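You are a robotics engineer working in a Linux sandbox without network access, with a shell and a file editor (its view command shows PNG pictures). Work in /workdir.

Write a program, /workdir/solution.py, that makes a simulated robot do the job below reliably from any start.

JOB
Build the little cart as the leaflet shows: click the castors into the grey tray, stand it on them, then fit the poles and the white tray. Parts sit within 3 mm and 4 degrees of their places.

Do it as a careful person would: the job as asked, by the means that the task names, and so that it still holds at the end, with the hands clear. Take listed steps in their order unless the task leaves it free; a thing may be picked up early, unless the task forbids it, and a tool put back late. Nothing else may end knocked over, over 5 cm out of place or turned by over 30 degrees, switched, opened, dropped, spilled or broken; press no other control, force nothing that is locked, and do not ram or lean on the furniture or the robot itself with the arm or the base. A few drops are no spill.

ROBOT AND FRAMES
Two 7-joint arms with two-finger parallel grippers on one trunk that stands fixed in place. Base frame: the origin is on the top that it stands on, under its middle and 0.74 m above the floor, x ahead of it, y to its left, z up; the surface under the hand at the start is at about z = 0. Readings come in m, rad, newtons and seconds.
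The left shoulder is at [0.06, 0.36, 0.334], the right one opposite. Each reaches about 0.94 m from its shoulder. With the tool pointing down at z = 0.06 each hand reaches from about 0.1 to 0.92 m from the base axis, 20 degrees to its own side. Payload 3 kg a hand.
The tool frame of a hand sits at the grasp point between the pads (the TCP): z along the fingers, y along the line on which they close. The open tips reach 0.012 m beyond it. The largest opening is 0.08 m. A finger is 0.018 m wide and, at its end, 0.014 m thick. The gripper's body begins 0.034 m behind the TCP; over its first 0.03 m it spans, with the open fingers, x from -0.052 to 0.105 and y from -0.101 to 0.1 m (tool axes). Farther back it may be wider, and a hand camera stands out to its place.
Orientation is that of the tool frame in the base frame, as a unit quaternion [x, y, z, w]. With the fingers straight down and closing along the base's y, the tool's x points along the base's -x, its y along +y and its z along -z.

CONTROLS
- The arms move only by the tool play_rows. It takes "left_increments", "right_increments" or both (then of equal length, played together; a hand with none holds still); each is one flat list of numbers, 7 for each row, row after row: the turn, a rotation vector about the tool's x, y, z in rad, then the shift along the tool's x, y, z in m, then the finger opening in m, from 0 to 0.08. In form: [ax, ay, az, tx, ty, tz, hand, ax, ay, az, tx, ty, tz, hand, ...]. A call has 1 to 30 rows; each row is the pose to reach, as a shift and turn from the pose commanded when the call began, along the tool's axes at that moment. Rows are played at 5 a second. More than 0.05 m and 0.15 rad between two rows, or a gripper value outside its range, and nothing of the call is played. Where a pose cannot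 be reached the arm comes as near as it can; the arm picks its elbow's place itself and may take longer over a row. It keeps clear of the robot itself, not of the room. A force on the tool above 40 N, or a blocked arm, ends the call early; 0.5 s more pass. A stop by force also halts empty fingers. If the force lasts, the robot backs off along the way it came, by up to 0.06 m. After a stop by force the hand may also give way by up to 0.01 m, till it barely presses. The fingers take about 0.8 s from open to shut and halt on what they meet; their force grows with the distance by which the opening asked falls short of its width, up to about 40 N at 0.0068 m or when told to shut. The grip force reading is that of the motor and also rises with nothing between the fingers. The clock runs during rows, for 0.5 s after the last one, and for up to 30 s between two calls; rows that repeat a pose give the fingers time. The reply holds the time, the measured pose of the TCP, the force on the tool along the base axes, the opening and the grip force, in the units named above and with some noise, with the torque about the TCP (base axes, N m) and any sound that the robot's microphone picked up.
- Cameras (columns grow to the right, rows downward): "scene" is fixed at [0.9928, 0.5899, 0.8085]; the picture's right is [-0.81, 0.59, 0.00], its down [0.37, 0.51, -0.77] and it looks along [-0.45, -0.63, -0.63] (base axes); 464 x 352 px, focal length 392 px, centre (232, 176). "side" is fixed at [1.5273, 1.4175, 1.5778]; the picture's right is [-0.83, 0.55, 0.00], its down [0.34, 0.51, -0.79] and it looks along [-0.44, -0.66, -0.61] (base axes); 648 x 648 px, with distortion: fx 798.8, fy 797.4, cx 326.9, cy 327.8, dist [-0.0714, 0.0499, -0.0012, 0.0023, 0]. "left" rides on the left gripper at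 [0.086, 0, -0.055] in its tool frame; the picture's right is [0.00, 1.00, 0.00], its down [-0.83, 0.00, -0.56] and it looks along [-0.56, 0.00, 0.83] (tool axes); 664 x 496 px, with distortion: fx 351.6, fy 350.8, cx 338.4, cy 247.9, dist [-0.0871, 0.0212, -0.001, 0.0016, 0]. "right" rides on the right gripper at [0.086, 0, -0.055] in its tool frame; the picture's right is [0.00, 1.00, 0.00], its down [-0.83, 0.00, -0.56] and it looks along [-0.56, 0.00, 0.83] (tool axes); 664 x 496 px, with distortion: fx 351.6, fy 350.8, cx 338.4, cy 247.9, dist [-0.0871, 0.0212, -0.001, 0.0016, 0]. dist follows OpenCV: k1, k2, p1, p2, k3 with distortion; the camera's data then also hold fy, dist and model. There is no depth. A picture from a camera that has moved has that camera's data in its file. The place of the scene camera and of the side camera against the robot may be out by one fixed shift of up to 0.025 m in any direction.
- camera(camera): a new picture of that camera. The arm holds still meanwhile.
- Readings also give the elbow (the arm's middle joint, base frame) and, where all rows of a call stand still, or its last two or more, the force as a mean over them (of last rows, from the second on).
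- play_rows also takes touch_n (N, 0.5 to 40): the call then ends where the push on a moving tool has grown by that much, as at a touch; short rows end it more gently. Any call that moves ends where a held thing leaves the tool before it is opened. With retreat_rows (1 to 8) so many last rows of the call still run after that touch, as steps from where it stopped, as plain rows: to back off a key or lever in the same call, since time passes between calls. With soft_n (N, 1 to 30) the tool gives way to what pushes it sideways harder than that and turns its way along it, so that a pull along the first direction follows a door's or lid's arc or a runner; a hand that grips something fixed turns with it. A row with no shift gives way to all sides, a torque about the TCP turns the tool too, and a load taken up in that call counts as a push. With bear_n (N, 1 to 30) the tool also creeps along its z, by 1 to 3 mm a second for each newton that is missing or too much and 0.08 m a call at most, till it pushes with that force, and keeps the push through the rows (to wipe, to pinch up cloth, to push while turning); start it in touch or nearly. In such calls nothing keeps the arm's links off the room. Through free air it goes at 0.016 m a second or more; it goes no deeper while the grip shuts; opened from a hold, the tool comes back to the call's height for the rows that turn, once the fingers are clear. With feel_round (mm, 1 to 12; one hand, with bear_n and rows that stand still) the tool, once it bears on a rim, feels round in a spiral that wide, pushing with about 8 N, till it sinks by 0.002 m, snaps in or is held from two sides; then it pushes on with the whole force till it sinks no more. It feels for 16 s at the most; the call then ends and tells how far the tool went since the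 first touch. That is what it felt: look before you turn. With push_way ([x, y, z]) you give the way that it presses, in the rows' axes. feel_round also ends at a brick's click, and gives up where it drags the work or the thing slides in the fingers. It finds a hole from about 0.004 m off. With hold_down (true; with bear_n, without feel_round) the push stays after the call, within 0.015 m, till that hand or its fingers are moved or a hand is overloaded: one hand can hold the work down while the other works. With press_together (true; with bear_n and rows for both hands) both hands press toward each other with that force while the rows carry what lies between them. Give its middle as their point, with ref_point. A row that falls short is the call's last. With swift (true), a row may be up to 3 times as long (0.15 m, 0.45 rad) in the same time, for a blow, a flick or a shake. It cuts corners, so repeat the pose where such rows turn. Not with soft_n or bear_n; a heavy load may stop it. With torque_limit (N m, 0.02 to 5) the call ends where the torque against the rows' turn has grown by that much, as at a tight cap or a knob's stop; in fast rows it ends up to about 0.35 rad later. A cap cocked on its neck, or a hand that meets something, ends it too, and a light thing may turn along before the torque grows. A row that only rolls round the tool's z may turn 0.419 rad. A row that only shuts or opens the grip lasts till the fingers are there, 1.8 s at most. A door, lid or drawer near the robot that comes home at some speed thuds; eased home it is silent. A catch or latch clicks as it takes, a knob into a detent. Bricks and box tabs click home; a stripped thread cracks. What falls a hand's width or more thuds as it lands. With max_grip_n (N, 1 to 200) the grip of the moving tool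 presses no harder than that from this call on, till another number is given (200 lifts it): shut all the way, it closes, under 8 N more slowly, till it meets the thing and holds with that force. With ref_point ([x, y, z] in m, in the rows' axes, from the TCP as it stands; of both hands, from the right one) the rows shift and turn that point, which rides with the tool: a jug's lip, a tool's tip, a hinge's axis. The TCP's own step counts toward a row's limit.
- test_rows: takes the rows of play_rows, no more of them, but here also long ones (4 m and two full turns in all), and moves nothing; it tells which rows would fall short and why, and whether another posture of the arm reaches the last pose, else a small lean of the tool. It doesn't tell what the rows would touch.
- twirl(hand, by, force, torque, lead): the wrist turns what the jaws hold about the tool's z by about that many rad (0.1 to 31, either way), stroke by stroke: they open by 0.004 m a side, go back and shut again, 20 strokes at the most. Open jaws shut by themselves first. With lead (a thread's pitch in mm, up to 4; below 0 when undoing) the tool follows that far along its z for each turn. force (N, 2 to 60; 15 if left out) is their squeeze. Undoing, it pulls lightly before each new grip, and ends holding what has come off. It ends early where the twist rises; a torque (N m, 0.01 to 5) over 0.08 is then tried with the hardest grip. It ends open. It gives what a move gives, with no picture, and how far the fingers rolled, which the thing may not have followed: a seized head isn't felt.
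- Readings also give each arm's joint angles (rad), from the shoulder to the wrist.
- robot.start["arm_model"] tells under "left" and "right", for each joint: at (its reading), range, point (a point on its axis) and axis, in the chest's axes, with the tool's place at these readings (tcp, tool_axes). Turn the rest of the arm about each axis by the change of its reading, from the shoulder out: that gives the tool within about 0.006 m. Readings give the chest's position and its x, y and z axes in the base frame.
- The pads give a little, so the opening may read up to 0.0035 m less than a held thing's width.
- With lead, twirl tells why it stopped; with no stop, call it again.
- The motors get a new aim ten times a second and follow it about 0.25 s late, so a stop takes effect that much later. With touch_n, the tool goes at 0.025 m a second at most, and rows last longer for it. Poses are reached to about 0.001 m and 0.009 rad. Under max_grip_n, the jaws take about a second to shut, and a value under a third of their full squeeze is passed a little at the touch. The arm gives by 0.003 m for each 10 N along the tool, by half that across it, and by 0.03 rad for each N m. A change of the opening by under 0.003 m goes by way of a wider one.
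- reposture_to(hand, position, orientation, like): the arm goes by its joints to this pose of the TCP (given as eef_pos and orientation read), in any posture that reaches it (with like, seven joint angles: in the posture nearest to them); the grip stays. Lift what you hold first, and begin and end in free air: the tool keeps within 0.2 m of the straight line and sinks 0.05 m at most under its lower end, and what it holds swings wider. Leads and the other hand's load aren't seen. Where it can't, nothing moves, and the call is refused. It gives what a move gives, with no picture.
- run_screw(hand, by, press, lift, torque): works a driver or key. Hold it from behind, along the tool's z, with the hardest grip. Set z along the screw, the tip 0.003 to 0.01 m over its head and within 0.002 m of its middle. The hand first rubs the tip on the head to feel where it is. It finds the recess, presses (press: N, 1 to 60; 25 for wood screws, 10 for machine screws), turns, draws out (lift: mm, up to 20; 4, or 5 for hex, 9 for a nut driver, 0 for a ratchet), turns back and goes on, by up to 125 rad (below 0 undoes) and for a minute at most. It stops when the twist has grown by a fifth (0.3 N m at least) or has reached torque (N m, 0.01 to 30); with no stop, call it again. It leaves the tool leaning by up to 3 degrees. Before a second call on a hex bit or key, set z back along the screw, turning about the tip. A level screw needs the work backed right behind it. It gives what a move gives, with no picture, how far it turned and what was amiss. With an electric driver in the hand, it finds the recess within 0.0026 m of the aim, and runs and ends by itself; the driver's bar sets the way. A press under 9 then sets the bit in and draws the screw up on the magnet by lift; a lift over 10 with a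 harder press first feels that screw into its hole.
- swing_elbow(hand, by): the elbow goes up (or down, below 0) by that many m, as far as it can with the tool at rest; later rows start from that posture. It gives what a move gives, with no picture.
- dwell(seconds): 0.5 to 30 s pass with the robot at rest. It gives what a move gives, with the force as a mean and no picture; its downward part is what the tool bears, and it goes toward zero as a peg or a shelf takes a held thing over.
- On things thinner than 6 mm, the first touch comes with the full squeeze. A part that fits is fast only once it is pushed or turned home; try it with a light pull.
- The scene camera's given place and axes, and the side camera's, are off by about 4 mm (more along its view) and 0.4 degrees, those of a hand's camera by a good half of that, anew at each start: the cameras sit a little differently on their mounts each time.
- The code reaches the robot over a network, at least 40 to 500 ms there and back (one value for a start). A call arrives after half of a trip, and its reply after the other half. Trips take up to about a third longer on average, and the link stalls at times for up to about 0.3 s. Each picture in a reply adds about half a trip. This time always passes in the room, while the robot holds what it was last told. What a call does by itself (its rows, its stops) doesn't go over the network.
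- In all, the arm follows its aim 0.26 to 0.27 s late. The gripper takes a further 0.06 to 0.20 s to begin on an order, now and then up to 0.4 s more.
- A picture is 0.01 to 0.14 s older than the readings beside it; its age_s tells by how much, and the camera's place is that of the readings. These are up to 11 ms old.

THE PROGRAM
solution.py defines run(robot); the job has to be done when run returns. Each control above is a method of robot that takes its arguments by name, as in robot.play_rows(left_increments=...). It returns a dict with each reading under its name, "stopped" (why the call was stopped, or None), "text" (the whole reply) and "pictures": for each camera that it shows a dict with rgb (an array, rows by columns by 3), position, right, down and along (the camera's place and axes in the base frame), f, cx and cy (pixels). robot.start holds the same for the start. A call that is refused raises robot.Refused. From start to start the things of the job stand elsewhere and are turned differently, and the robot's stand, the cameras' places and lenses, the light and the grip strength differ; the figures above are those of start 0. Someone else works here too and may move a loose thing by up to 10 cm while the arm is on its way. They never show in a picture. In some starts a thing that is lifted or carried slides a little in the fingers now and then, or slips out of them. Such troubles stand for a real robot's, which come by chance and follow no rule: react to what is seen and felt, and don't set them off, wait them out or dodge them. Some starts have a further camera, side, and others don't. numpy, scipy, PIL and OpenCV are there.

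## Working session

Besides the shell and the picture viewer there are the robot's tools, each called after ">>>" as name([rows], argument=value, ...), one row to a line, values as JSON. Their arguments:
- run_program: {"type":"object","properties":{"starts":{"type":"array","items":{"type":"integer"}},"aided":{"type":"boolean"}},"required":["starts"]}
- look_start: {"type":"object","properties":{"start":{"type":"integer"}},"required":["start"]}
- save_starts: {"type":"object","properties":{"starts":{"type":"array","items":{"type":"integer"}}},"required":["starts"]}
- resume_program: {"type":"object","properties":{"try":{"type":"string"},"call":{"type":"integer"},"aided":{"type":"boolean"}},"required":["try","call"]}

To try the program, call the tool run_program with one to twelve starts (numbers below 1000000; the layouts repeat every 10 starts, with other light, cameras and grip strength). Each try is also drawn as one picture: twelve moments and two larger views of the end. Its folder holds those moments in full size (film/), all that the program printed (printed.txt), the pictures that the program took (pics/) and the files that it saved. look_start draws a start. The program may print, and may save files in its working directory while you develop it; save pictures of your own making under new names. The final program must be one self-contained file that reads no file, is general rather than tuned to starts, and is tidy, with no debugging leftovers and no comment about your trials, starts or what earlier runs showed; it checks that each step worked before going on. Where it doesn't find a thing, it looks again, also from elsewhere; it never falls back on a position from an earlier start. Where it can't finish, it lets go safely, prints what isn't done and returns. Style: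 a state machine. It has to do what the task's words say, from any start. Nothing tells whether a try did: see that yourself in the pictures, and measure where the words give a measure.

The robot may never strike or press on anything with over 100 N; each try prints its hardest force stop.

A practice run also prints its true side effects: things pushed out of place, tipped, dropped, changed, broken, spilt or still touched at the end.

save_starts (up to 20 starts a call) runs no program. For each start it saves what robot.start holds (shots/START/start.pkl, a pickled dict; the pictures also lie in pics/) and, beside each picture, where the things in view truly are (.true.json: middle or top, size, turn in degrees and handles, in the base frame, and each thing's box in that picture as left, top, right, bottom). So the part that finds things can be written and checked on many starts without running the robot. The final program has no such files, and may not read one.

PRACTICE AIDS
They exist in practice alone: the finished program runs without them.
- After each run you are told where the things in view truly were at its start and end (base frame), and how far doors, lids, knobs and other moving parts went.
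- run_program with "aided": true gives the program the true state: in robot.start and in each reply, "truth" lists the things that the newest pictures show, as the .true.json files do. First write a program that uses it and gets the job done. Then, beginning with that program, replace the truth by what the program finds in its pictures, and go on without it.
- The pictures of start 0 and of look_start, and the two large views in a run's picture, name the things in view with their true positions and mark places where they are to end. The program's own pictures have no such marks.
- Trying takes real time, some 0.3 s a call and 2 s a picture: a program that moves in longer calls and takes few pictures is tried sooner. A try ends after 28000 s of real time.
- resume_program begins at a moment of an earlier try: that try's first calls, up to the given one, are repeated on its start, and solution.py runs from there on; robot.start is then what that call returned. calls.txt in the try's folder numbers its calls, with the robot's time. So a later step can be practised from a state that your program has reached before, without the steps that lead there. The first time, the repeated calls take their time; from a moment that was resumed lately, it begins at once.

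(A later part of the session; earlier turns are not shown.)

>>> run_program(starts=[78,79,80,81,82,83,84,85,86,87,88,89])

```text
start 78: the program ran to its end; ended at 572 s after 248 calls; force stops 0; side effects: none; picture: runs/042_start78/film.png
truly, at the start (base frame, m): grey cart tray middle [0.469, -0.074, 0.021], turned 88.0 degrees; cart pole middle [0.465, -0.443, 0.099], turned 0.0 degrees; cart pole middle [0.465, -0.363, 0.099], turned 0.0 degrees; cart pole middle [0.395, -0.443, 0.099], turned 0.0 degrees; cart pole middle [0.395, -0.363, 0.099], turned 0.0 degrees; white cart tray middle [0.573, 0.276, 0.021], turned -81.0 degrees; castor middle [0.615, -0.443, 0.043], turned 90.0 degrees; castor middle [0.615, -0.363, 0.043], turned 90.0 degrees; castor middle [0.535, -0.443, 0.043], turned 90.0 degrees; castor middle [0.559, -0.554, 0.021], turned -120.0 degrees; cart parts board middle [0.51, -0.403, 0.02], turned 90.0 degrees; cart leaflet middle [0.213, 0.02, 0.133], turned 94.0 degrees
truly, at the end (base frame, m): grey cart tray middle [0.499, -0.07, 0.068], turned -90.0 degrees; cart pole middle [0.422, 0.053, 0.155], turned 0.0 degrees; cart pole middle [0.421, -0.193, 0.155], turned 0.0 degrees; cart pole middle [0.578, 0.053, 0.155], turned 0.0 degrees; cart pole middle [0.577, -0.193, 0.155], turned 0.0 degrees; white cart tray middle [0.5, -0.07, 0.245], turned -90.0 degrees; castor middle [0.568, 0.053, 0.029], turned -90.0 degrees; castor middle [0.412, 0.053, 0.029], turned -91.0 degrees; castor middle [0.411, -0.193, 0.029], turned -90.0 degrees; castor middle [0.567, -0.193, 0.029], turned -90.0 degrees; cart parts board middle [0.51, -0.403, 0.02], turned 90.0 degrees
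The cart is built. | t 571.8 calls 248

start 79: the program ran to its end; ended at 654 s after 252 calls; force stops 0; side effects: none; picture: runs/042_start79/film.png
truly, at the start (base frame, m): grey cart tray middle [0.474, -0.077, 0.021], turned 87.0 degrees; cart pole middle [0.465, -0.443, 0.099], turned 0.0 degrees; cart pole middle [0.465, -0.363, 0.099], turned 0.0 degrees; cart pole middle [0.395, -0.443, 0.099], turned 0.0 degrees; cart pole middle [0.395, -0.363, 0.099], turned 0.0 degrees; white cart tray middle [0.513, 0.248, 0.021], turned -100.0 degrees; castor middle [0.615, -0.443, 0.043], turned 90.0 degrees; castor middle [0.615, -0.363, 0.043], turned 90.0 degrees; castor middle [0.535, -0.443, 0.043], turned 90.0 degrees; castor middle [0.366, -0.599, 0.021], turned 131.0 degrees; cart parts board middle [0.51, -0.403, 0.02], turned 90.0 degrees; cart leaflet middle [0.186, -0.062, 0.133], turned 90.0 degrees
truly, at the end (base frame, m): grey cart tray middle [0.48, -0.088, 0.068], turned -90.0 degrees; cart pole middle [0.402, -0.211, 0.155], turned 0.0 degrees; cart pole middle [0.402, 0.035, 0.155], turned 0.0 degrees; cart pole middle [0.558, -0.211, 0.155], turned 0.0 degrees; cart pole middle [0.558, 0.036, 0.155], turned 0.0 degrees; white cart tray middle [0.48, -0.087, 0.245], turned -90.0 degrees; castor middle [0.548, 0.035, 0.029], turned -90.0 degrees; castor middle [0.392, 0.035, 0.029], turned -90.0 degrees; castor middle [0.392, -0.211, 0.029], turned -90.0 degrees; castor middle [0.548, -0.211, 0.029], turned -89.0 degrees; cart parts board middle [0.51, -0.403, 0.02], turned 90.0 degrees
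The cart is built. | t 654.1 calls 252

start 80: the program ran to its end; ended at 726 s after 272 calls; force stops 0; side effects: none; picture: runs/042_start80/film.png
truly, at the start (base frame, m): grey cart tray middle [0.459, -0.073, 0.021], turned 84.0 degrees; cart pole middle [0.465, -0.443, 0.099], turned 0.0 degrees; cart pole middle [0.465, -0.363, 0.099], turned 0.0 degrees; cart pole middle [0.395, -0.443, 0.099], turned 0.0 degrees; cart pole middle [0.395, -0.363, 0.099], turned 0.0 degrees; white cart tray middle [0.488, 0.26, 0.021], turned 114.0 degrees; castor middle [0.615, -0.443, 0.043], turned 90.0 degrees; castor middle [0.615, -0.363, 0.043], turned 90.0 degrees; castor middle [0.566, -0.53, 0.021], turned -118.0 degrees; castor middle [0.535, -0.363, 0.043], turned 90.0 degrees; cart parts board middle [0.51, -0.403, 0.02], turned 90.0 degrees; cart leaflet middle [0.175, -0.068, 0.133], turned 90.0 degrees
truly, at the end (base frame, m): grey cart tray middle [0.481, -0.069, 0.068], turned -90.0 degrees; cart pole middle [0.403, 0.054, 0.155], turned 0.0 degrees; cart pole middle [0.403, -0.192, 0.155], turned 0.0 degrees; cart pole middle [0.559, 0.054, 0.155], turned 0.0 degrees; cart pole middle [0.558, -0.192, 0.155], turned 0.0 degrees; white cart tray middle [0.481, -0.069, 0.245], turned 90.0 degrees; castor middle [0.549, 0.054, 0.029], turned -90.0 degrees; castor middle [0.393, 0.054, 0.029], turned -90.0 degrees; castor middle [0.548, -0.192, 0.029], turned -90.0 degrees; castor middle [0.392, -0.192, 0.029], turned -90.0 degrees; cart parts board middle [0.51, -0.403, 0.02], turned 90.0 degrees
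The cart is built. | t 725.9 calls 272

start 81: the program ran to its end; ended at 648 s after 290 calls; force stops 0; side effects: none; picture: runs/042_start81/film.png
truly, at the start (base frame, m): grey cart tray middle [0.5, -0.093, 0.021], turned 90.0 degrees; cart pole middle [0.465, -0.443, 0.099], turned 0.0 degrees; cart pole middle [0.465, -0.363, 0.099], turned 0.0 degrees; cart pole middle [0.395, -0.443, 0.099], turned 0.0 degrees; cart pole middle [0.395, -0.363, 0.099], turned 0.0 degrees; white cart tray middle [0.497, 0.304, 0.021], turned 136.0 degrees; castor middle [0.615, -0.443, 0.043], turned 90.0 degrees; castor middle [0.709, -0.185, 0.021], turned -6.0 degrees; castor middle [0.535, -0.443, 0.043], turned 90.0 degrees; castor middle [0.319, -0.521, 0.021], turned 83.0 degrees; cart parts board middle [0.51, -0.403, 0.02], turned 90.0 degrees; cart leaflet middle [0.17, -0.068, 0.133], turned 86.0 degrees
truly, at the end (base frame, m): grey cart tray middle [0.48, -0.068, 0.068], turned -90.0 degrees; cart pole middle [0.402, 0.055, 0.155], turned 0.0 degrees; cart pole middle [0.401, -0.191, 0.155], turned 0.0 degrees; cart pole middle [0.557, -0.191, 0.155], turned -30.0 degrees; cart pole middle [0.558, 0.054, 0.155], turned 0.0 degrees; white cart tray middle [0.48, -0.068, 0.245], turned -90.0 degrees; castor middle [0.392, 0.055, 0.029], turned -90.0 degrees; castor middle [0.391, -0.191, 0.029], turned -90.0 degrees; castor middle [0.548, 0.054, 0.029], turned -90.0 degrees; castor middle [0.547, -0.192, 0.029], turned -90.0 degrees; cart parts board middle [0.51, -0.403, 0.02], turned 90.0 degrees
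The cart is built. | t 647.9 calls 290

start 82: the program ran to its end; ended at 596 s after 227 calls; force stops 0; side effects: none; picture: runs/042_start82/film.png
truly, at the start (base frame, m): grey cart tray middle [0.483, -0.058, 0.021], turned 84.0 degrees; cart pole middle [0.465, -0.443, 0.099], turned 0.0 degrees; cart pole middle [0.465, -0.363, 0.099], turned 0.0 degrees; cart pole middle [0.395, -0.443, 0.099], turned 0.0 degrees; cart pole middle [0.395, -0.363, 0.099], turned 0.0 degrees; white cart tray middle [0.567, 0.244, 0.021], turned 4.0 degrees; castor middle [0.615, -0.443, 0.043], turned 90.0 degrees; castor middle [0.615, -0.363, 0.043], turned 90.0 degrees; castor middle [0.535, -0.443, 0.043], turned 90.0 degrees; castor middle [0.535, -0.363, 0.043], turned 90.0 degrees; cart parts board middle [0.51, -0.403, 0.02], turned 90.0 degrees
truly, at the end (base frame, m): grey cart tray middle [0.48, -0.072, 0.068], turned -90.0 degrees; cart pole middle [0.402, -0.195, 0.155], turned 0.0 degrees; cart pole middle [0.401, 0.051, 0.155], turned 0.0 degrees; cart pole middle [0.558, -0.194, 0.155], turned 1.0 degrees; cart pole middle [0.557, 0.052, 0.155], turned 0.0 degrees; white cart tray middle [0.48, -0.072, 0.245], turned -90.0 degrees; castor middle [0.547, 0.052, 0.029], turned -89.0 degrees; castor middle [0.391, 0.051, 0.029], turned -91.0 degrees; castor middle [0.548, -0.194, 0.029], turned -90.0 degrees; castor middle [0.392, -0.195, 0.029], turned -90.0 degrees; cart parts board middle [0.51, -0.403, 0.02], turned 90.0 degrees
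The cart is built. | t 596.2 calls 227

start 83: the program ran to its end; ended at 649 s after 269 calls; force stops 0; side effects: none; picture: runs/042_start83/film.png
truly, at the start (base frame, m): grey cart tray middle [0.489, -0.087, 0.021], turned 90.0 degrees; cart pole middle [0.465, -0.443, 0.099], turned 0.0 degrees; cart pole middle [0.465, -0.363, 0.099], turned 0.0 degrees; cart pole middle [0.395, -0.443, 0.099], turned 0.0 degrees; cart pole middle [0.395, -0.363, 0.099], turned 0.0 degrees; white cart tray middle [0.531, 0.264, 0.021], turned 124.0 degrees; castor middle [0.615, -0.443, 0.043], turned 90.0 degrees; castor middle [0.328, -0.358, 0.016], turned -99.0 degrees; castor middle [0.535, -0.443, 0.043], turned 90.0 degrees; castor middle [0.547, -0.617, 0.021], turned -146.0 degrees; cart parts board middle [0.51, -0.403, 0.02], turned 90.0 degrees; cart leaflet middle [0.161, -0.069, 0.133], turned 89.0 degrees
truly, at the end (base frame, m): grey cart tray middle [0.479, -0.088, 0.068], turned -90.0 degrees; cart pole middle [0.401, 0.035, 0.155], turned -1.0 degrees; cart pole middle [0.4, -0.211, 0.155], turned 0.0 degrees; cart pole middle [0.557, 0.035, 0.155], turned 0.0 degrees; cart pole middle [0.557, -0.211, 0.155], turned 0.0 degrees; white cart tray middle [0.479, -0.088, 0.245], turned 90.0 degrees; castor middle [0.391, 0.035, 0.029], turned -90.0 degrees; castor middle [0.391, -0.211, 0.029], turned -90.0 degrees; castor middle [0.547, 0.035, 0.029], turned -90.0 degrees; castor middle [0.547, -0.211, 0.029], turned -90.0 degrees; cart parts board middle [0.51, -0.403, 0.02], turned 90.0 degrees
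The cart is built. | t 648.7 calls 269

start 84: the program ran to its end; ended at 666 s after 283 calls; force stops 0; side effects: none; picture: runs/042_start84/film.png
truly, at the start (base frame, m): grey cart tray middle [0.468, -0.078, 0.021], turned 91.0 degrees; cart pole middle [0.465, -0.443, 0.099], turned 0.0 degrees; cart pole middle [0.465, -0.363, 0.099], turned 0.0 degrees; cart pole middle [0.395, -0.443, 0.099], turned 0.0 degrees; cart pole middle [0.395, -0.363, 0.099], turned 0.0 degrees; white cart tray middle [0.512, 0.326, 0.021], turned 25.0 degrees; castor middle [0.615, -0.443, 0.043], turned 90.0 degrees; castor middle [0.615, -0.363, 0.043], turned 90.0 degrees; castor middle [0.535, -0.443, 0.043], turned 90.0 degrees; castor middle [0.535, -0.363, 0.043], turned 90.0 degrees; cart parts board middle [0.51, -0.403, 0.02], turned 90.0 degrees; cart leaflet middle [0.201, -0.009, 0.133], turned 91.0 degrees
truly, at the end (base frame, m): grey cart tray middle [0.48, -0.071, 0.068], turned -90.0 degrees; cart pole middle [0.402, 0.052, 0.155], turned 0.0 degrees; cart pole middle [0.402, -0.193, 0.155], turned 0.0 degrees; cart pole middle [0.558, -0.194, 0.155], turned 0.0 degrees; cart pole middle [0.558, 0.052, 0.155], turned 0.0 degrees; white cart tray middle [0.48, -0.07, 0.245], turned 90.0 degrees; castor middle [0.392, 0.053, 0.029], turned -90.0 degrees; castor middle [0.548, -0.194, 0.029], turned -90.0 degrees; castor middle [0.392, -0.193, 0.029], turned -90.0 degrees; castor middle [0.548, 0.052, 0.029], turned -90.0 degrees; cart parts board middle [0.51, -0.403, 0.02], turned 90.0 degrees
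fetch_castor: the right arm stopped: stopped in row 6 (right hand): the held thing left th; The cart is built. | t 665.9 calls 283

start 85: the program ran to its end; ended at 955 s after 383 calls; force stops 0; side effects: none; picture: runs/042_start85/film.png
truly, at the start (base frame, m): grey cart tray middle [0.459, -0.08, 0.021], turned 90.0 degrees; cart pole middle [0.465, -0.443, 0.099], turned 0.0 degrees; cart pole middle [0.465, -0.363, 0.099], turned 0.0 degrees; cart pole middle [0.395, -0.443, 0.099], turned 0.0 degrees; cart pole middle [0.395, -0.363, 0.099], turned 0.0 degrees; white cart tray middle [0.569, 0.298, 0.021], turned -114.0 degrees; castor middle [0.615, -0.443, 0.043], turned 90.0 degrees; castor middle [0.694, -0.425, 0.021], turned 179.0 degrees; castor middle [0.445, -0.504, 0.022], turned -2.0 degrees; castor middle [0.535, -0.363, 0.043], turned 90.0 degrees; cart parts board middle [0.51, -0.403, 0.02], turned 90.0 degrees; cart leaflet middle [0.185, -0.087, 0.133], turned 89.0 degrees
truly, at the end (base frame, m): grey cart tray middle [0.44, -0.01, 0.068], turned -91.0 degrees; cart pole middle [0.52, 0.111, 0.155], turned -37.0 degrees; cart pole middle [0.36, -0.132, 0.155], turned -1.0 degrees; cart pole middle [0.516, -0.135, 0.155], turned -1.0 degrees; cart pole middle [0.364, 0.114, 0.155], turned -1.0 degrees; white cart tray middle [0.44, -0.01, 0.245], turned -91.0 degrees; castor middle [0.354, 0.114, 0.029], turned -91.0 degrees; castor middle [0.35, -0.132, 0.029], turned -91.0 degrees; castor middle [0.506, -0.134, 0.029], turned -91.0 degrees; castor middle [0.51, 0.111, 0.029], turned -90.0 degrees; cart parts board middle [0.51, -0.403, 0.02], turned 90.0 degrees
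place: the right arm stopped: stopped in row 14 (right hand): the held thing left the tool; fetch_pole: there is no way to take a pole; The cart is built. | t 955.0 calls 383

start 86: the program ran to its end; ended at 1293 s after 516 calls; force stops 0; side effects: none; picture: runs/042_start86/film.png
truly, at the start (base frame, m): grey cart tray middle [0.5, -0.093, 0.021], turned 90.0 degrees; cart pole middle [0.465, -0.443, 0.099], turned 0.0 degrees; cart pole middle [0.465, -0.363, 0.099], turned 0.0 degrees; cart pole middle [0.395, -0.443, 0.099], turned 0.0 degrees; cart pole middle [0.395, -0.363, 0.099], turned 0.0 degrees; white cart tray middle [0.446, 0.237, 0.021], turned 9.0 degrees; castor middle [0.615, -0.443, 0.043], turned 90.0 degrees; castor middle [0.615, -0.363, 0.043], turned 90.0 degrees; castor middle [0.365, -0.616, 0.021], turned 133.0 degrees; castor middle [0.535, -0.363, 0.043], turned 90.0 degrees; cart parts board middle [0.51, -0.403, 0.02], turned 90.0 degrees; cart leaflet middle [0.17, -0.046, 0.133], turned 90.0 degrees
truly, at the end (base frame, m): grey cart tray middle [0.48, -0.07, 0.068], turned -90.0 degrees; cart pole middle [0.402, 0.053, 0.155], turned -1.0 degrees; cart pole middle [0.402, -0.193, 0.155], turned 0.0 degrees; cart pole middle [0.558, 0.053, 0.155], turned 0.0 degrees; cart pole middle [0.558, -0.193, 0.155], turned 0.0 degrees; white cart tray middle [0.48, -0.07, 0.245], turned -90.0 degrees; castor middle [0.548, 0.053, 0.029], turned -89.0 degrees; castor middle [0.392, 0.053, 0.029], turned -90.0 degrees; castor middle [0.548, -0.193, 0.029], turned -90.0 degrees; castor middle [0.392, -0.193, 0.029], turned -90.0 degrees; cart parts board middle [0.51, -0.403, 0.02], turned 90.0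 degrees
place: the right arm stopped: stopped in row 10 (right hand): the held thing left the tool; fetch_castor: there is no way to take a castor; make_room: the grey tray has slipped out of the fingers; fetch_castor: there is no way to take a castor; fetch_castor: there is no way to take a castor; fetch_castor: there is no way to take a castor; fetch_castor: there is no way to take a castor; The cart is built. | t 1293.5 calls 516

start 87: the program ran to its end; ended at 683 s after 264 calls; force stops 0; side effects: none; picture: runs/042_start87/film.png
truly, at the start (base frame, m): grey cart tray middle [0.471, -0.125, 0.021], turned 88.0 degrees; cart pole middle [0.465, -0.493, 0.099], turned 0.0 degrees; cart pole middle [0.465, -0.413, 0.099], turned 0.0 degrees; cart pole middle [0.395, -0.493, 0.099], turned 0.0 degrees; cart pole middle [0.395, -0.413, 0.099], turned 0.0 degrees; white cart tray middle [0.464, 0.212, 0.021], turned -176.0 degrees; castor middle [0.615, -0.493, 0.043], turned 90.0 degrees; castor middle [0.571, -0.332, 0.021], turned 82.0 degrees; castor middle [0.535, -0.493, 0.043], turned 90.0 degrees; castor middle [0.449, -0.553, 0.022], turned -5.0 degrees; cart parts board middle [0.51, -0.453, 0.02], turned 90.0 degrees; cart leaflet middle [0.188, -0.03, 0.133], turned 94.0 degrees
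truly, at the end (base frame, m): grey cart tray middle [0.478, -0.071, 0.068], turned 90.0 degrees; cart pole middle [0.4, -0.194, 0.155], turned 0.0 degrees; cart pole middle [0.4, 0.052, 0.155], turned 0.0 degrees; cart pole middle [0.556, -0.194, 0.155], turned 0.0 degrees; cart pole middle [0.556, 0.052, 0.155], turned 0.0 degrees; white cart tray middle [0.478, -0.071, 0.245], turned 90.0 degrees; castor middle [0.566, -0.194, 0.029], turned 90.0 degrees; castor middle [0.41, 0.052, 0.029], turned 91.0 degrees; castor middle [0.41, -0.194, 0.029], turned 91.0 degrees; castor middle [0.566, 0.052, 0.029], turned 90.0 degrees; cart parts board middle [0.51, -0.453, 0.02], turned 90.0 degrees
The cart is built. | t 682.7 calls 264

start 88: the program ran to its end; ended at 562 s after 260 calls; force stops 0; side effects: none; picture: runs/042_start88/film.png
truly, at the start (base frame, m): grey cart tray middle [0.469, -0.074, 0.021], turned 88.0 degrees; cart pole middle [0.465, -0.443, 0.099], turned 0.0 degrees; cart pole middle [0.465, -0.363, 0.099], turned 0.0 degrees; cart pole middle [0.395, -0.443, 0.099], turned 0.0 degrees; cart pole middle [0.395, -0.363, 0.099], turned 0.0 degrees; white cart tray middle [0.573, 0.276, 0.021], turned -81.0 degrees; castor middle [0.615, -0.443, 0.043], turned 90.0 degrees; castor middle [0.615, -0.363, 0.043], turned 90.0 degrees; castor middle [0.535, -0.443, 0.043], turned 90.0 degrees; castor middle [0.559, -0.554, 0.021], turned -120.0 degrees; cart parts board middle [0.51, -0.403, 0.02], turned 90.0 degrees; cart leaflet middle [0.213, 0.02, 0.133], turned 94.0 degrees
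truly, at the end (base frame, m): grey cart tray middle [0.478, -0.071, 0.068], turned 90.0 degrees; cart pole middle [0.4, 0.052, 0.155], turned 0.0 degrees; cart pole middle [0.4, -0.194, 0.155], turned 0.0 degrees; cart pole middle [0.556, 0.051, 0.155], turned 0.0 degrees; cart pole middle [0.556, -0.195, 0.155], turned 0.0 degrees; white cart tray middle [0.478, -0.071, 0.245], turned -90.0 degrees; castor middle [0.41, -0.194, 0.029], turned 90.0 degrees; castor middle [0.566, -0.195, 0.029], turned 90.0 degrees; castor middle [0.567, 0.051, 0.029], turned 89.0 degrees; castor middle [0.411, 0.052, 0.029], turned 90.0 degrees; cart parts board middle [0.51, -0.403, 0.02], turned 90.0 degrees
The cart is built. | t 562.1 calls 260

start 89: the program ran to its end; ended at 736 s after 336 calls; force stops 0; side effects: none; picture: runs/042_start89/film.png
truly, at the start (base frame, m): grey cart tray middle [0.474, -0.077, 0.021], turned 87.0 degrees; cart pole middle [0.465, -0.443, 0.099], turned 0.0 degrees; cart pole middle [0.465, -0.363, 0.099], turned 0.0 degrees; cart pole middle [0.395, -0.443, 0.099], turned 0.0 degrees; cart pole middle [0.395, -0.363, 0.099], turned 0.0 degrees; white cart tray middle [0.513, 0.248, 0.021], turned -100.0 degrees; castor middle [0.615, -0.443, 0.043], turned 90.0 degrees; castor middle [0.615, -0.363, 0.043], turned 90.0 degrees; castor middle [0.535, -0.443, 0.043], turned 90.0 degrees; castor middle [0.366, -0.599, 0.021], turned 131.0 degrees; cart parts board middle [0.51, -0.403, 0.02], turned 90.0 degrees; cart leaflet middle [0.186, -0.062, 0.133], turned 90.0 degrees
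truly, at the end (base frame, m): grey cart tray middle [0.48, -0.09, 0.068], turned -90.0 degrees; cart pole middle [0.403, 0.034, 0.155], turned 0.0 degrees; cart pole middle [0.402, -0.212, 0.155], turned -1.0 degrees; cart pole middle [0.559, 0.033, 0.155], turned 0.0 degrees; cart pole middle [0.558, -0.213, 0.155], turned -1.0 degrees; white cart tray middle [0.481, -0.09, 0.245], turned -90.0 degrees; castor middle [0.549, 0.033, 0.029], turned -90.0 degrees; castor middle [0.393, 0.034, 0.029], turned -91.0 degrees; castor middle [0.392, -0.212, 0.029], turned -90.0 degrees; castor middle [0.548, -0.213, 0.029], turned -90.0 degrees; cart parts board middle [0.51, -0.403, 0.02], turned 90.0 degrees
fetch_castor: the right arm stopped: stopped in row 6 (right hand): the held thing left th; place: the right arm stopped: stopped in row 22 (right hand): the held thing left the tool; The cart is built. | t 736.0 calls 336
```

```bash
cd /workdir; grep -v "fit \|miss \|high \|hold \|axle" runs/042_start86/trace.txt | cut -c1-210 | head -150
```

```text
== survey call 0 pic 0 t 0 real 0 cpu 1
== calibrate_cameras call 9 pic 4 t 16 real 13 cpu 1
calibrated 5 0.9542440928065902 [ 1.8148 -1.0015 -1.3717]
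calibrated 5 0.9329901704980021 [-0.1266 -1.9988  3.4443]
== take_stock call 31 pic 14 t 62 real 52 cpu 5
    things boa@-[ 511. -403.    0.] pol@bo pol@bo pol@bo pol@bo cas@bo cas@bo cas@bo gre@-[501. -93.   0.] whi@-[447. 237.  41.] str@-[ 371. -611.   20.]
== fetch_castor call 31 pic 14 t 62 real 66 cpu 10
plan right castor [ 0.6157 -0.3633  0.0513] tilts 1 0 (0.056, 0.036, 0.3, False) [ 0.4125 -0.2157  0.0689]
== place call 40 pic 16 t 92 real 89 cpu 11
  [45] play_ r 99.9 {'touch_n': 10.0}  [0.4124, -0.2163, 0.0716] F [-4.4, -2.2, 13.7] [0.09, -0.11, -0.03] g 0.0355 ['heard: snap']
== fetch_castor call 47 pic 17 t 102 real 104 cpu 12
plan right castor [ 0.6155 -0.4432  0.0516] tilts 0 0 (0.056, 0.036, 0.0, False) [ 0.5684 -0.2159  0.0693]
== place call 55 pic 19 t 116 real 119 cpu 12
  [60] play_ r 125.1 {'touch_n': 10.0} stopped in row 11 (right hand): the force on the tool changed by as mu [0.5681, -0.2165, 0.0635] F [-0.4, -0.4, 0.3] [0.07, -0.06, -0.01] g 0.0355 ['heard: snap']
== fetch_castor call 62 pic 20 t 128 real 132 cpu 13
plan right castor [ 0.5355 -0.3633  0.0512] tilts 10 10 (0.056, 0.036, 0.3, False) [0.4118 0.0297 0.0696]
== place call 71 pic 22 t 146 real 146 cpu 14
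  [72] play_ r 149.2  stopped in row 10 (right hand): the held thing left the tool; the comm [0.4851, -0.2031, 0.1295] F [0.6, 0.0, -0.3] [0.04, 0.03, 0.0] g 0.0 ['heard: thud']
place: the right arm stopped: stopped in row 10 (right hand): the held thing left the tool; the commanded pose is now the measured one
== recover call 72 pic 22 t 149 real 149 cpu 14
== survey call 74 pic 22 t 152 real 150 cpu 14
== take_stock call 85 pic 26 t 176 real 167 cpu 15
    things boa@-[ 511. -403.    0.] cas@gr cas@gr gre@-[501. -93.   1.] whi@-[447. 237.  41.] pol@bo pol@bo pol@bo pol@bo str@-[ 311. -218.   21.] str@-[ 371. -610.   20.]
== fetch_castor call 85 pic 26 t 176 real 168 cpu 16
stray [ 0.3711 -0.6101  0.0205] [ 0.3715 -0.61    0.0206] [-0.7289 -0.681   0.0704] 0.811582563255805
stray [ 0.3114 -0.2181  0.0205] [ 0.3138 -0.2179  0.0197] [-0.2659 -0.795   0.5453] 0.7135748374024612
plan right castor [ 0.3715 -0.61    0.0206] tilts 24 25 (0.056, 0.036, 0.3, False) [ 0.5086 -0.0384  0.0511]
== place call 117 pic 30 t 245 real 266 cpu 38
== lay_down call 126 pic 30 t 260 real 280 cpu 39
  [127] play_ r 262.2 {'touch_n': 3} stopped in row 11 (right hand): the force on the tool changed by as mu [0.5084, -0.0384, 0.0513] F [0.3, 0.3, 0.4] [0.06, 0.02, -0.04] g 0.0356 
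  laid [ 0.5078 -0.0383  0.0505] [-0.9964 -0.006   0.0849]
stray [ 0.5086 -0.0384  0.0511] [ 0.508  -0.0384  0.05  ] [-0.9962 -0.0063  0.0868] 0.711890898063932
== fetch_castor call 133 pic 32 t 269 real 299 cpu 44
plan right castor [ 0.508  -0.0384  0.05  ] tilts 55 40 (0.044, 0.036, 1.0, False) [0.5685 0.0296 0.0692]
== place call 141 pic 34 t 293 real 330 cpu 50
  [150] play_ r 323.3 {'touch_n': 10.0} stopped in row 10 (right hand): the force on the tool changed by as mu [0.5659, 0.0282, 0.0726] F [0.5, 0.5, 0.9] [-0.12, 0.26, 0.04] g 0.0356 ['heard: snap']
== fetch_castor call 152 pic 37 t 326 real 376 cpu 62
fetch_castor: there is no way to take a castor
== recover call 158 pic 37 t 346 real 407 cpu 73
== survey call 158 pic 37 t 346 real 407 cpu 73
== take_stock call 167 pic 41 t 368 real 423 cpu 73
    things boa@-[ 511. -403.    0.] cas@gr cas@gr gre@-[500. -94.   1.] whi@-[447. 237.  41.] cas@gr pol@bo pol@bo pol@bo pol@bo str@-[ 312. -218.   20.]
== fetch_castor call 167 pic 41 t 368 real 425 cpu 75
stray [ 0.312  -0.2176  0.0205] [ 0.3137 -0.218   0.0199] [-0.2531 -0.7709  0.5845] 0.6437126666649
== make_room call 172 pic 43 t 393 real 455 cpu 89
plan left grey tray [ 0.5    -0.0941  0.0005] tilts 0 0 (0.03, 0.004, 0, True) [ 0.52   -0.09    0.0005]
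make_room: the grey tray has slipped out of the fingers
== recover call 181 pic 45 t 420 real 476 cpu 92
  [182] play_ l 420.6  stopped in row 3 (left hand): the held thing left the tool; the comman [0.5391, -0.0945, 0.0901] F [0.1, -0.8, -0.3] [0.01, 0.04, -0.02] g 0.0002 
== survey call 183 pic 45 t 426 real 480 cpu 92
== take_stock call 192 pic 49 t 442 real 492 cpu 93
level [ 0.5034 -0.0929  0.0004] [ 0.     -0.0003 -1.    ] 0.9422768850046915
    things boa@-[ 511. -403.    0.] cas@gr cas@gr whi@-[447. 237.  41.] cas@gr pol@bo pol@bo pol@bo pol@bo gre@-[503. -93.   0.] str@-[ 313. -219.   20.]
== fetch_castor call 192 pic 49 t 442 real 495 cpu 95
stray [ 0.3129 -0.2192  0.0205] [ 0.314 -0.218  0.02 ] [-0.2555 -0.7991  0.5442] 0.6296834684948939
fetch_castor: there is no way to take a castor
== recover call 197 pic 51 t 467 real 523 cpu 108
== survey call 197 pic 51 t 467 real 523 cpu 108
== take_stock call 202 pic 53 t 481 real 532 cpu 108
    things boa@-[ 511. -403.    1.] cas@gr cas@gr whi@-[448. 237.  41.] cas@gr pol@bo pol@bo gre@-[504. -93.   1.] pol@bo pol@bo str@-[ 316. -218.   20.] str@-[324. 276.  43.]
== fetch_castor call 202 pic 53 t 481 real 532 cpu 109
stray [0.324  0.276  0.0428] [0.3256 0.2633 0.0394] [-0.4367  0.6279  0.6442] 0.2364908156028134
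stray [ 0.316  -0.2181  0.0205] [ 0.3143 -0.2178  0.0199] [-0.2713 -0.7913  0.5479] 0.6889851413507492
== make_room call 214 pic 57 t 529 real 581 cpu 128
plan left grey tray [ 0.5035 -0.0928  0.0008] tilts 0 0 (0.03, 0.004, 0, True) [ 0.52   -0.09    0.0008]
== place call 223 pic 59 t 554 real 602 cpu 131
== lay_down call 224 pic 59 t 555 real 604 cpu 131
  [225] play_ l 558.3 {'touch_n': 6} stopped in row 11 (left hand): the force on the tool changed by as muc [0.5601, -0.0906, 0.0454] F [0.5, 0.3, -1.8] [-0.13, -0.05, -0.05] g 0.0038 
  laid [ 0.5206 -0.0899 -0.0001] [-0.0075  0.     -1.    ]
== survey call 227 pic 59 t 561 real 611 cpu 131
== take_stock call 233 pic 61 t 575 real 622 cpu 131
    things boa@-[ 511. -403.    1.] cas@gr cas@gr whi@-[447. 237.  41.] cas@gr pol@bo gre@-[520. -89.   1.] pol@bo pol@bo pol@bo str@-[ 315. -218.   20.]
== fetch_castor call 233 pic 61 t 575 real 623 cpu 132
stray [ 0.3148 -0.2179  0.0205] [ 0.3139 -0.2179  0.0197] [-0.2646 -0.7924  0.5496] 0.680253029677294
fetch_castor: there is no way to take a castor
== recover call 239 pic 63 t 600 real 652 cpu 146
== survey call 239 pic 63 t 600 real 652 cpu 146
== take_stock call 248 pic 67 t 621 real 666 cpu 146
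    things boa@-[ 511. -403.    1.] cas@gr cas@gr whi@-[447. 237.  41.] cas@gr gre@-[520. -90.   1.] pol@bo pol@bo pol@bo pol@bo str@-[ 312. -219.   21.]
== fetch_castor call 248 pic 67 t 621 real 667 cpu 147
stray [ 0.3118 -0.2189  0.0205] [ 0.3143 -0.2176  0.0201] [-0.2594 -0.7739  0.5777] 0.7292594488787444
== make_room call 253 pic 69 t 646 real 695 cpu 161
plan left grey tray [ 0.5203 -0.0899  0.0008] tilts 0 0 (0.03, 0.004, 0, True) [ 0.54   -0.09    0.0008]
== place call 262 pic 71 t 671 real 715 cpu 164
== lay_down call 263 pic 71 t 672 real 717 cpu 164
  [264] play_ l 675.4 {'touch_n': 6} stopped in row 12 (left hand): the force on the tool changed by as muc [0.5809, -0.0911, 0.0437] F [0.2, -0.7, -2.0] [0.18, 0.02, -0.02] g 0.0036 
  laid [ 0.5409 -0.09   -0.0001] [ 0.0005 -0.0004 -1.    ]
== survey call 266 pic 71 t 678 real 723 cpu 164
== take_stock call 276 pic 75 t 699 real 737 cpu 164
    things boa@-[ 511. -403.    0.] cas@gr cas@gr whi@-[447. 237.  41.] cas@gr gre@-[541. -90.   1.] pol@bo pol@bo pol@bo pol@bo str@-[ 312. -218.   21.]
== fetch_castor call 276 pic 75 t 699 real 739 cpu 166
stray [ 0.3124 -0.2182  0.0205] [ 0.3141 -0.2177  0.0192] [-0.2627 -0.776   0.5734] 0.7331485990579015
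fetch_castor: there is no way to take a castor
== recover call 281 pic 77 t 725 real 767 cpu 180
== survey call 281 pic 77 t 725 real 767 cpu 180
== take_stock call 290 pic 81 t 746 real 780 cpu 180
    things boa@-[ 511. -403.    0.] cas@gr cas@gr whi@-[447. 237.  41.] cas@gr gre@-[541. -90.   1.] pol@bo pol@bo pol@bo pol@bo str@-[ 312. -218.   21.]
== fetch_castor call 290 pic 81 t 746 real 781 cpu 182
stray [ 0.3123 -0.2182  0.0205] [ 0.3139 -0.2179  0.0198] [-0.2543 -0.7728  0.5815] 0.646765582296484
== make_room call 295 pic 83 t 773 real 811 cpu 198
plan left grey tray [ 0.5412 -0.09    0.0005] tilts 0 0 (0.03, 0.004, 0, True) [ 0.54   -0.07    0.0005]
== place call 304 pic 85 t 798 real 832 cpu 201
== lay_down call 305 pic 85 t 799 real 834 cpu 201
  [306] play_ l 802.2 {'touch_n': 6} stopped in row 12 (left hand): the force on the tool changed by as muc [0.58, -0.0701, 0.0435] F [1.1, 0.4, -2.0] [-0.06, -0.03, -0.03] g 0.004 
  laid [ 0.5407 -0.0708 -0.0004] [-0.0026 -0.     -1.    ]
== survey call 308 pic 85 t 805 real 842 cpu 201
== take_stock call 318 pic 89 t 825 real 856 cpu 201
    things boa@-[ 511. -403.    0.] cas@gr cas@gr whi@-[447. 237.  41.] cas@gr gre@-[540. -70.   0.] pol@bo pol@bo pol@bo pol@bo str@-[ 312. -218.   21.]
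== fetch_castor call 318 pic 89 t 825 real 857 cpu 202
stray [ 0.3124 -0.218   0.0205] [ 0.3137 -0.2179  0.0197] [-0.2553 -0.7964  0.5482] 0.6312683792764273
fetch_castor: there is no way to take a castor
== recover call 323 pic 91 t 851 real 886 cpu 217
== survey call 323 pic 91 t 851 real 886 cpu 217
== take_stock call 332 pic 95 t 871 real 899 cpu 217
    things boa@-[ 511. -403.    0.] cas@gr cas@gr whi@-[447. 237.  41.] cas@gr gre@-[540. -70.   1.] pol@bo pol@bo pol@bo pol@bo str@-[ 313. -219.   20.]
== fetch_castor call 332 pic 95 t 871 real 900 cpu 218
stray [ 0.313  -0.219   0.0205] [ 0.3139 -0.218   0.0193] [-0.2717 -0.7959  0.5411] 0.6864754575044428
== make_room call 337 pic 97 t 895 real 927 cpu 232
plan left grey tray [ 0.5403 -0.0701  0.0007] tilts 0 0 (0.03, 0.004, 0, True) [ 0.54   -0.07    0.0007]
== place call 346 pic 99 t 920 real 945 cpu 234
== lay_down call 347 pic 99 t 922 real 949 cpu 234
  [348] play_ l 925.0 {'touch_n': 6} stopped in row 11 (left hand): the force on the tool changed by as muc [0.5755, -0.05, 0.0447] F [0.1, -0.3, -2.5] [0.01, 0.02, 0.04] g 0.004 
  laid [ 0.5408 -0.0693  0.0002] [-0.0066 -0.0026 -1.    ]
== survey call 350 pic 99 t 928 real 956 cpu 234
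== take_stock call 359 pic 103 t 946 real 971 cpu 234
    things boa@-[ 511. -403.    1.] cas@gr cas@gr whi@-[447. 237.  41.] cas@gr gre@-[542. -70.   1.] pol@bo pol@bo pol@bo pol@bo str@-[ 313. -219.   20.]
== fetch_castor call 359 pic 103 t 946 real 972 cpu 236
stray [ 0.3126 -0.2191  0.0205] [ 0.3139 -0.2177  0.0198] [-0.2571 -0.7963  0.5475] 0.6139201162393435
plan right castor [ 0.3139 -0.2177  0.0198] tilts 52 36 (np.float64(0.058), np.float64(0.043894000373796656), 6, True) [ 0.5635 -0.1205  0.0514]
== place call 371 pic 107 t 979 real 1004 cpu 247
== lay_down call 373 pic 107 t 987 real 1011 cpu 247
  [374] play_ r 989.7 {'touch_n': 3} stopped in row 9 (right hand): the force on the tool changed by as muc [0.5681, -0.1167, 0.0639] F [0.2, -0.4, 0.5] [0.0, 0.0, 0.02] g 0.0389 
  laid [ 0.5636 -0.121   0.055 ] [ 0.6185  0.3432 -0.7069]
stray [ 0.5635 -0.1205  0.0514] [ 0.5653 -0.1218  0.0523] [ 0.6126  0.3568 -0.7053] 0.8214976668240529
== fetch_castor call 380 pic 109 t 998 real 1020 cpu 249
plan right castor [ 0.5653 -0.1218  0.0523] tilts 25 20 (0.056, 0.036, 0.3, False) [ 0.4048 -0.0052  0.0694]
== place call 388 pic 111 t 1011 real 1032 cpu 250
  [393] play_ r 1019.6 {'touch_n': 10.0}  [0.4056, -0.0046, 0.07] F [-1.3, -0.5, 6.7] [-0.02, -0.04, -0.02] g 0.0356 ['heard: snap']
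== fetch_grey_tray call 395 pic 112 t 1023 real 1044 cpu 250
plan left grey tray [ 0.5413 -0.0694  0.0012] tilts 0 90 (0.03, 0.004, 0, True) [ 0.52 -0.04  0.14]
== hand_over call 406 pic 114 t 1051 real 1067 cpu 251
== place call 416 pic 116 t 1083 real 1127 cpu 262
== lay_down call 418 pic 116 t 1095 real 1146 cpu 262
  [419] play_ r 1099.5 {'touch_n': 6} stopped in row 17 (right hand): the force on the tool changed by as mu [0.3874, -0.0702, 0.0777] F [-0.6, -0.5, 0.1] [0.14, 0.08, 0.0] g 0.0039 
  laid [ 0.4812 -0.07    0.0902] [ 0.0005 -0.004   1.    ]
== survey call 421 pic 116 t 1103 real 1155 cpu 262
== take_stock call 431 pic 120 t 1125 real 1169 cpu 262
    things boa@-[ 511. -403.    1.] cas@gr cas@gr whi@-[447. 237.  41.] cas@gr gre@-[481. -70.  89.] cas@gr pol@bo pol@bo pol@bo pol@bo
== fetch_pole call 431 pic 120 t 1125 real 1171 cpu 263
plan right pole [ 0.4657 -0.363   0.0998] tilts 0 0 (0.036, 0.016, 0.0, False) [ 0.4024 -0.1926  0.1555]
```

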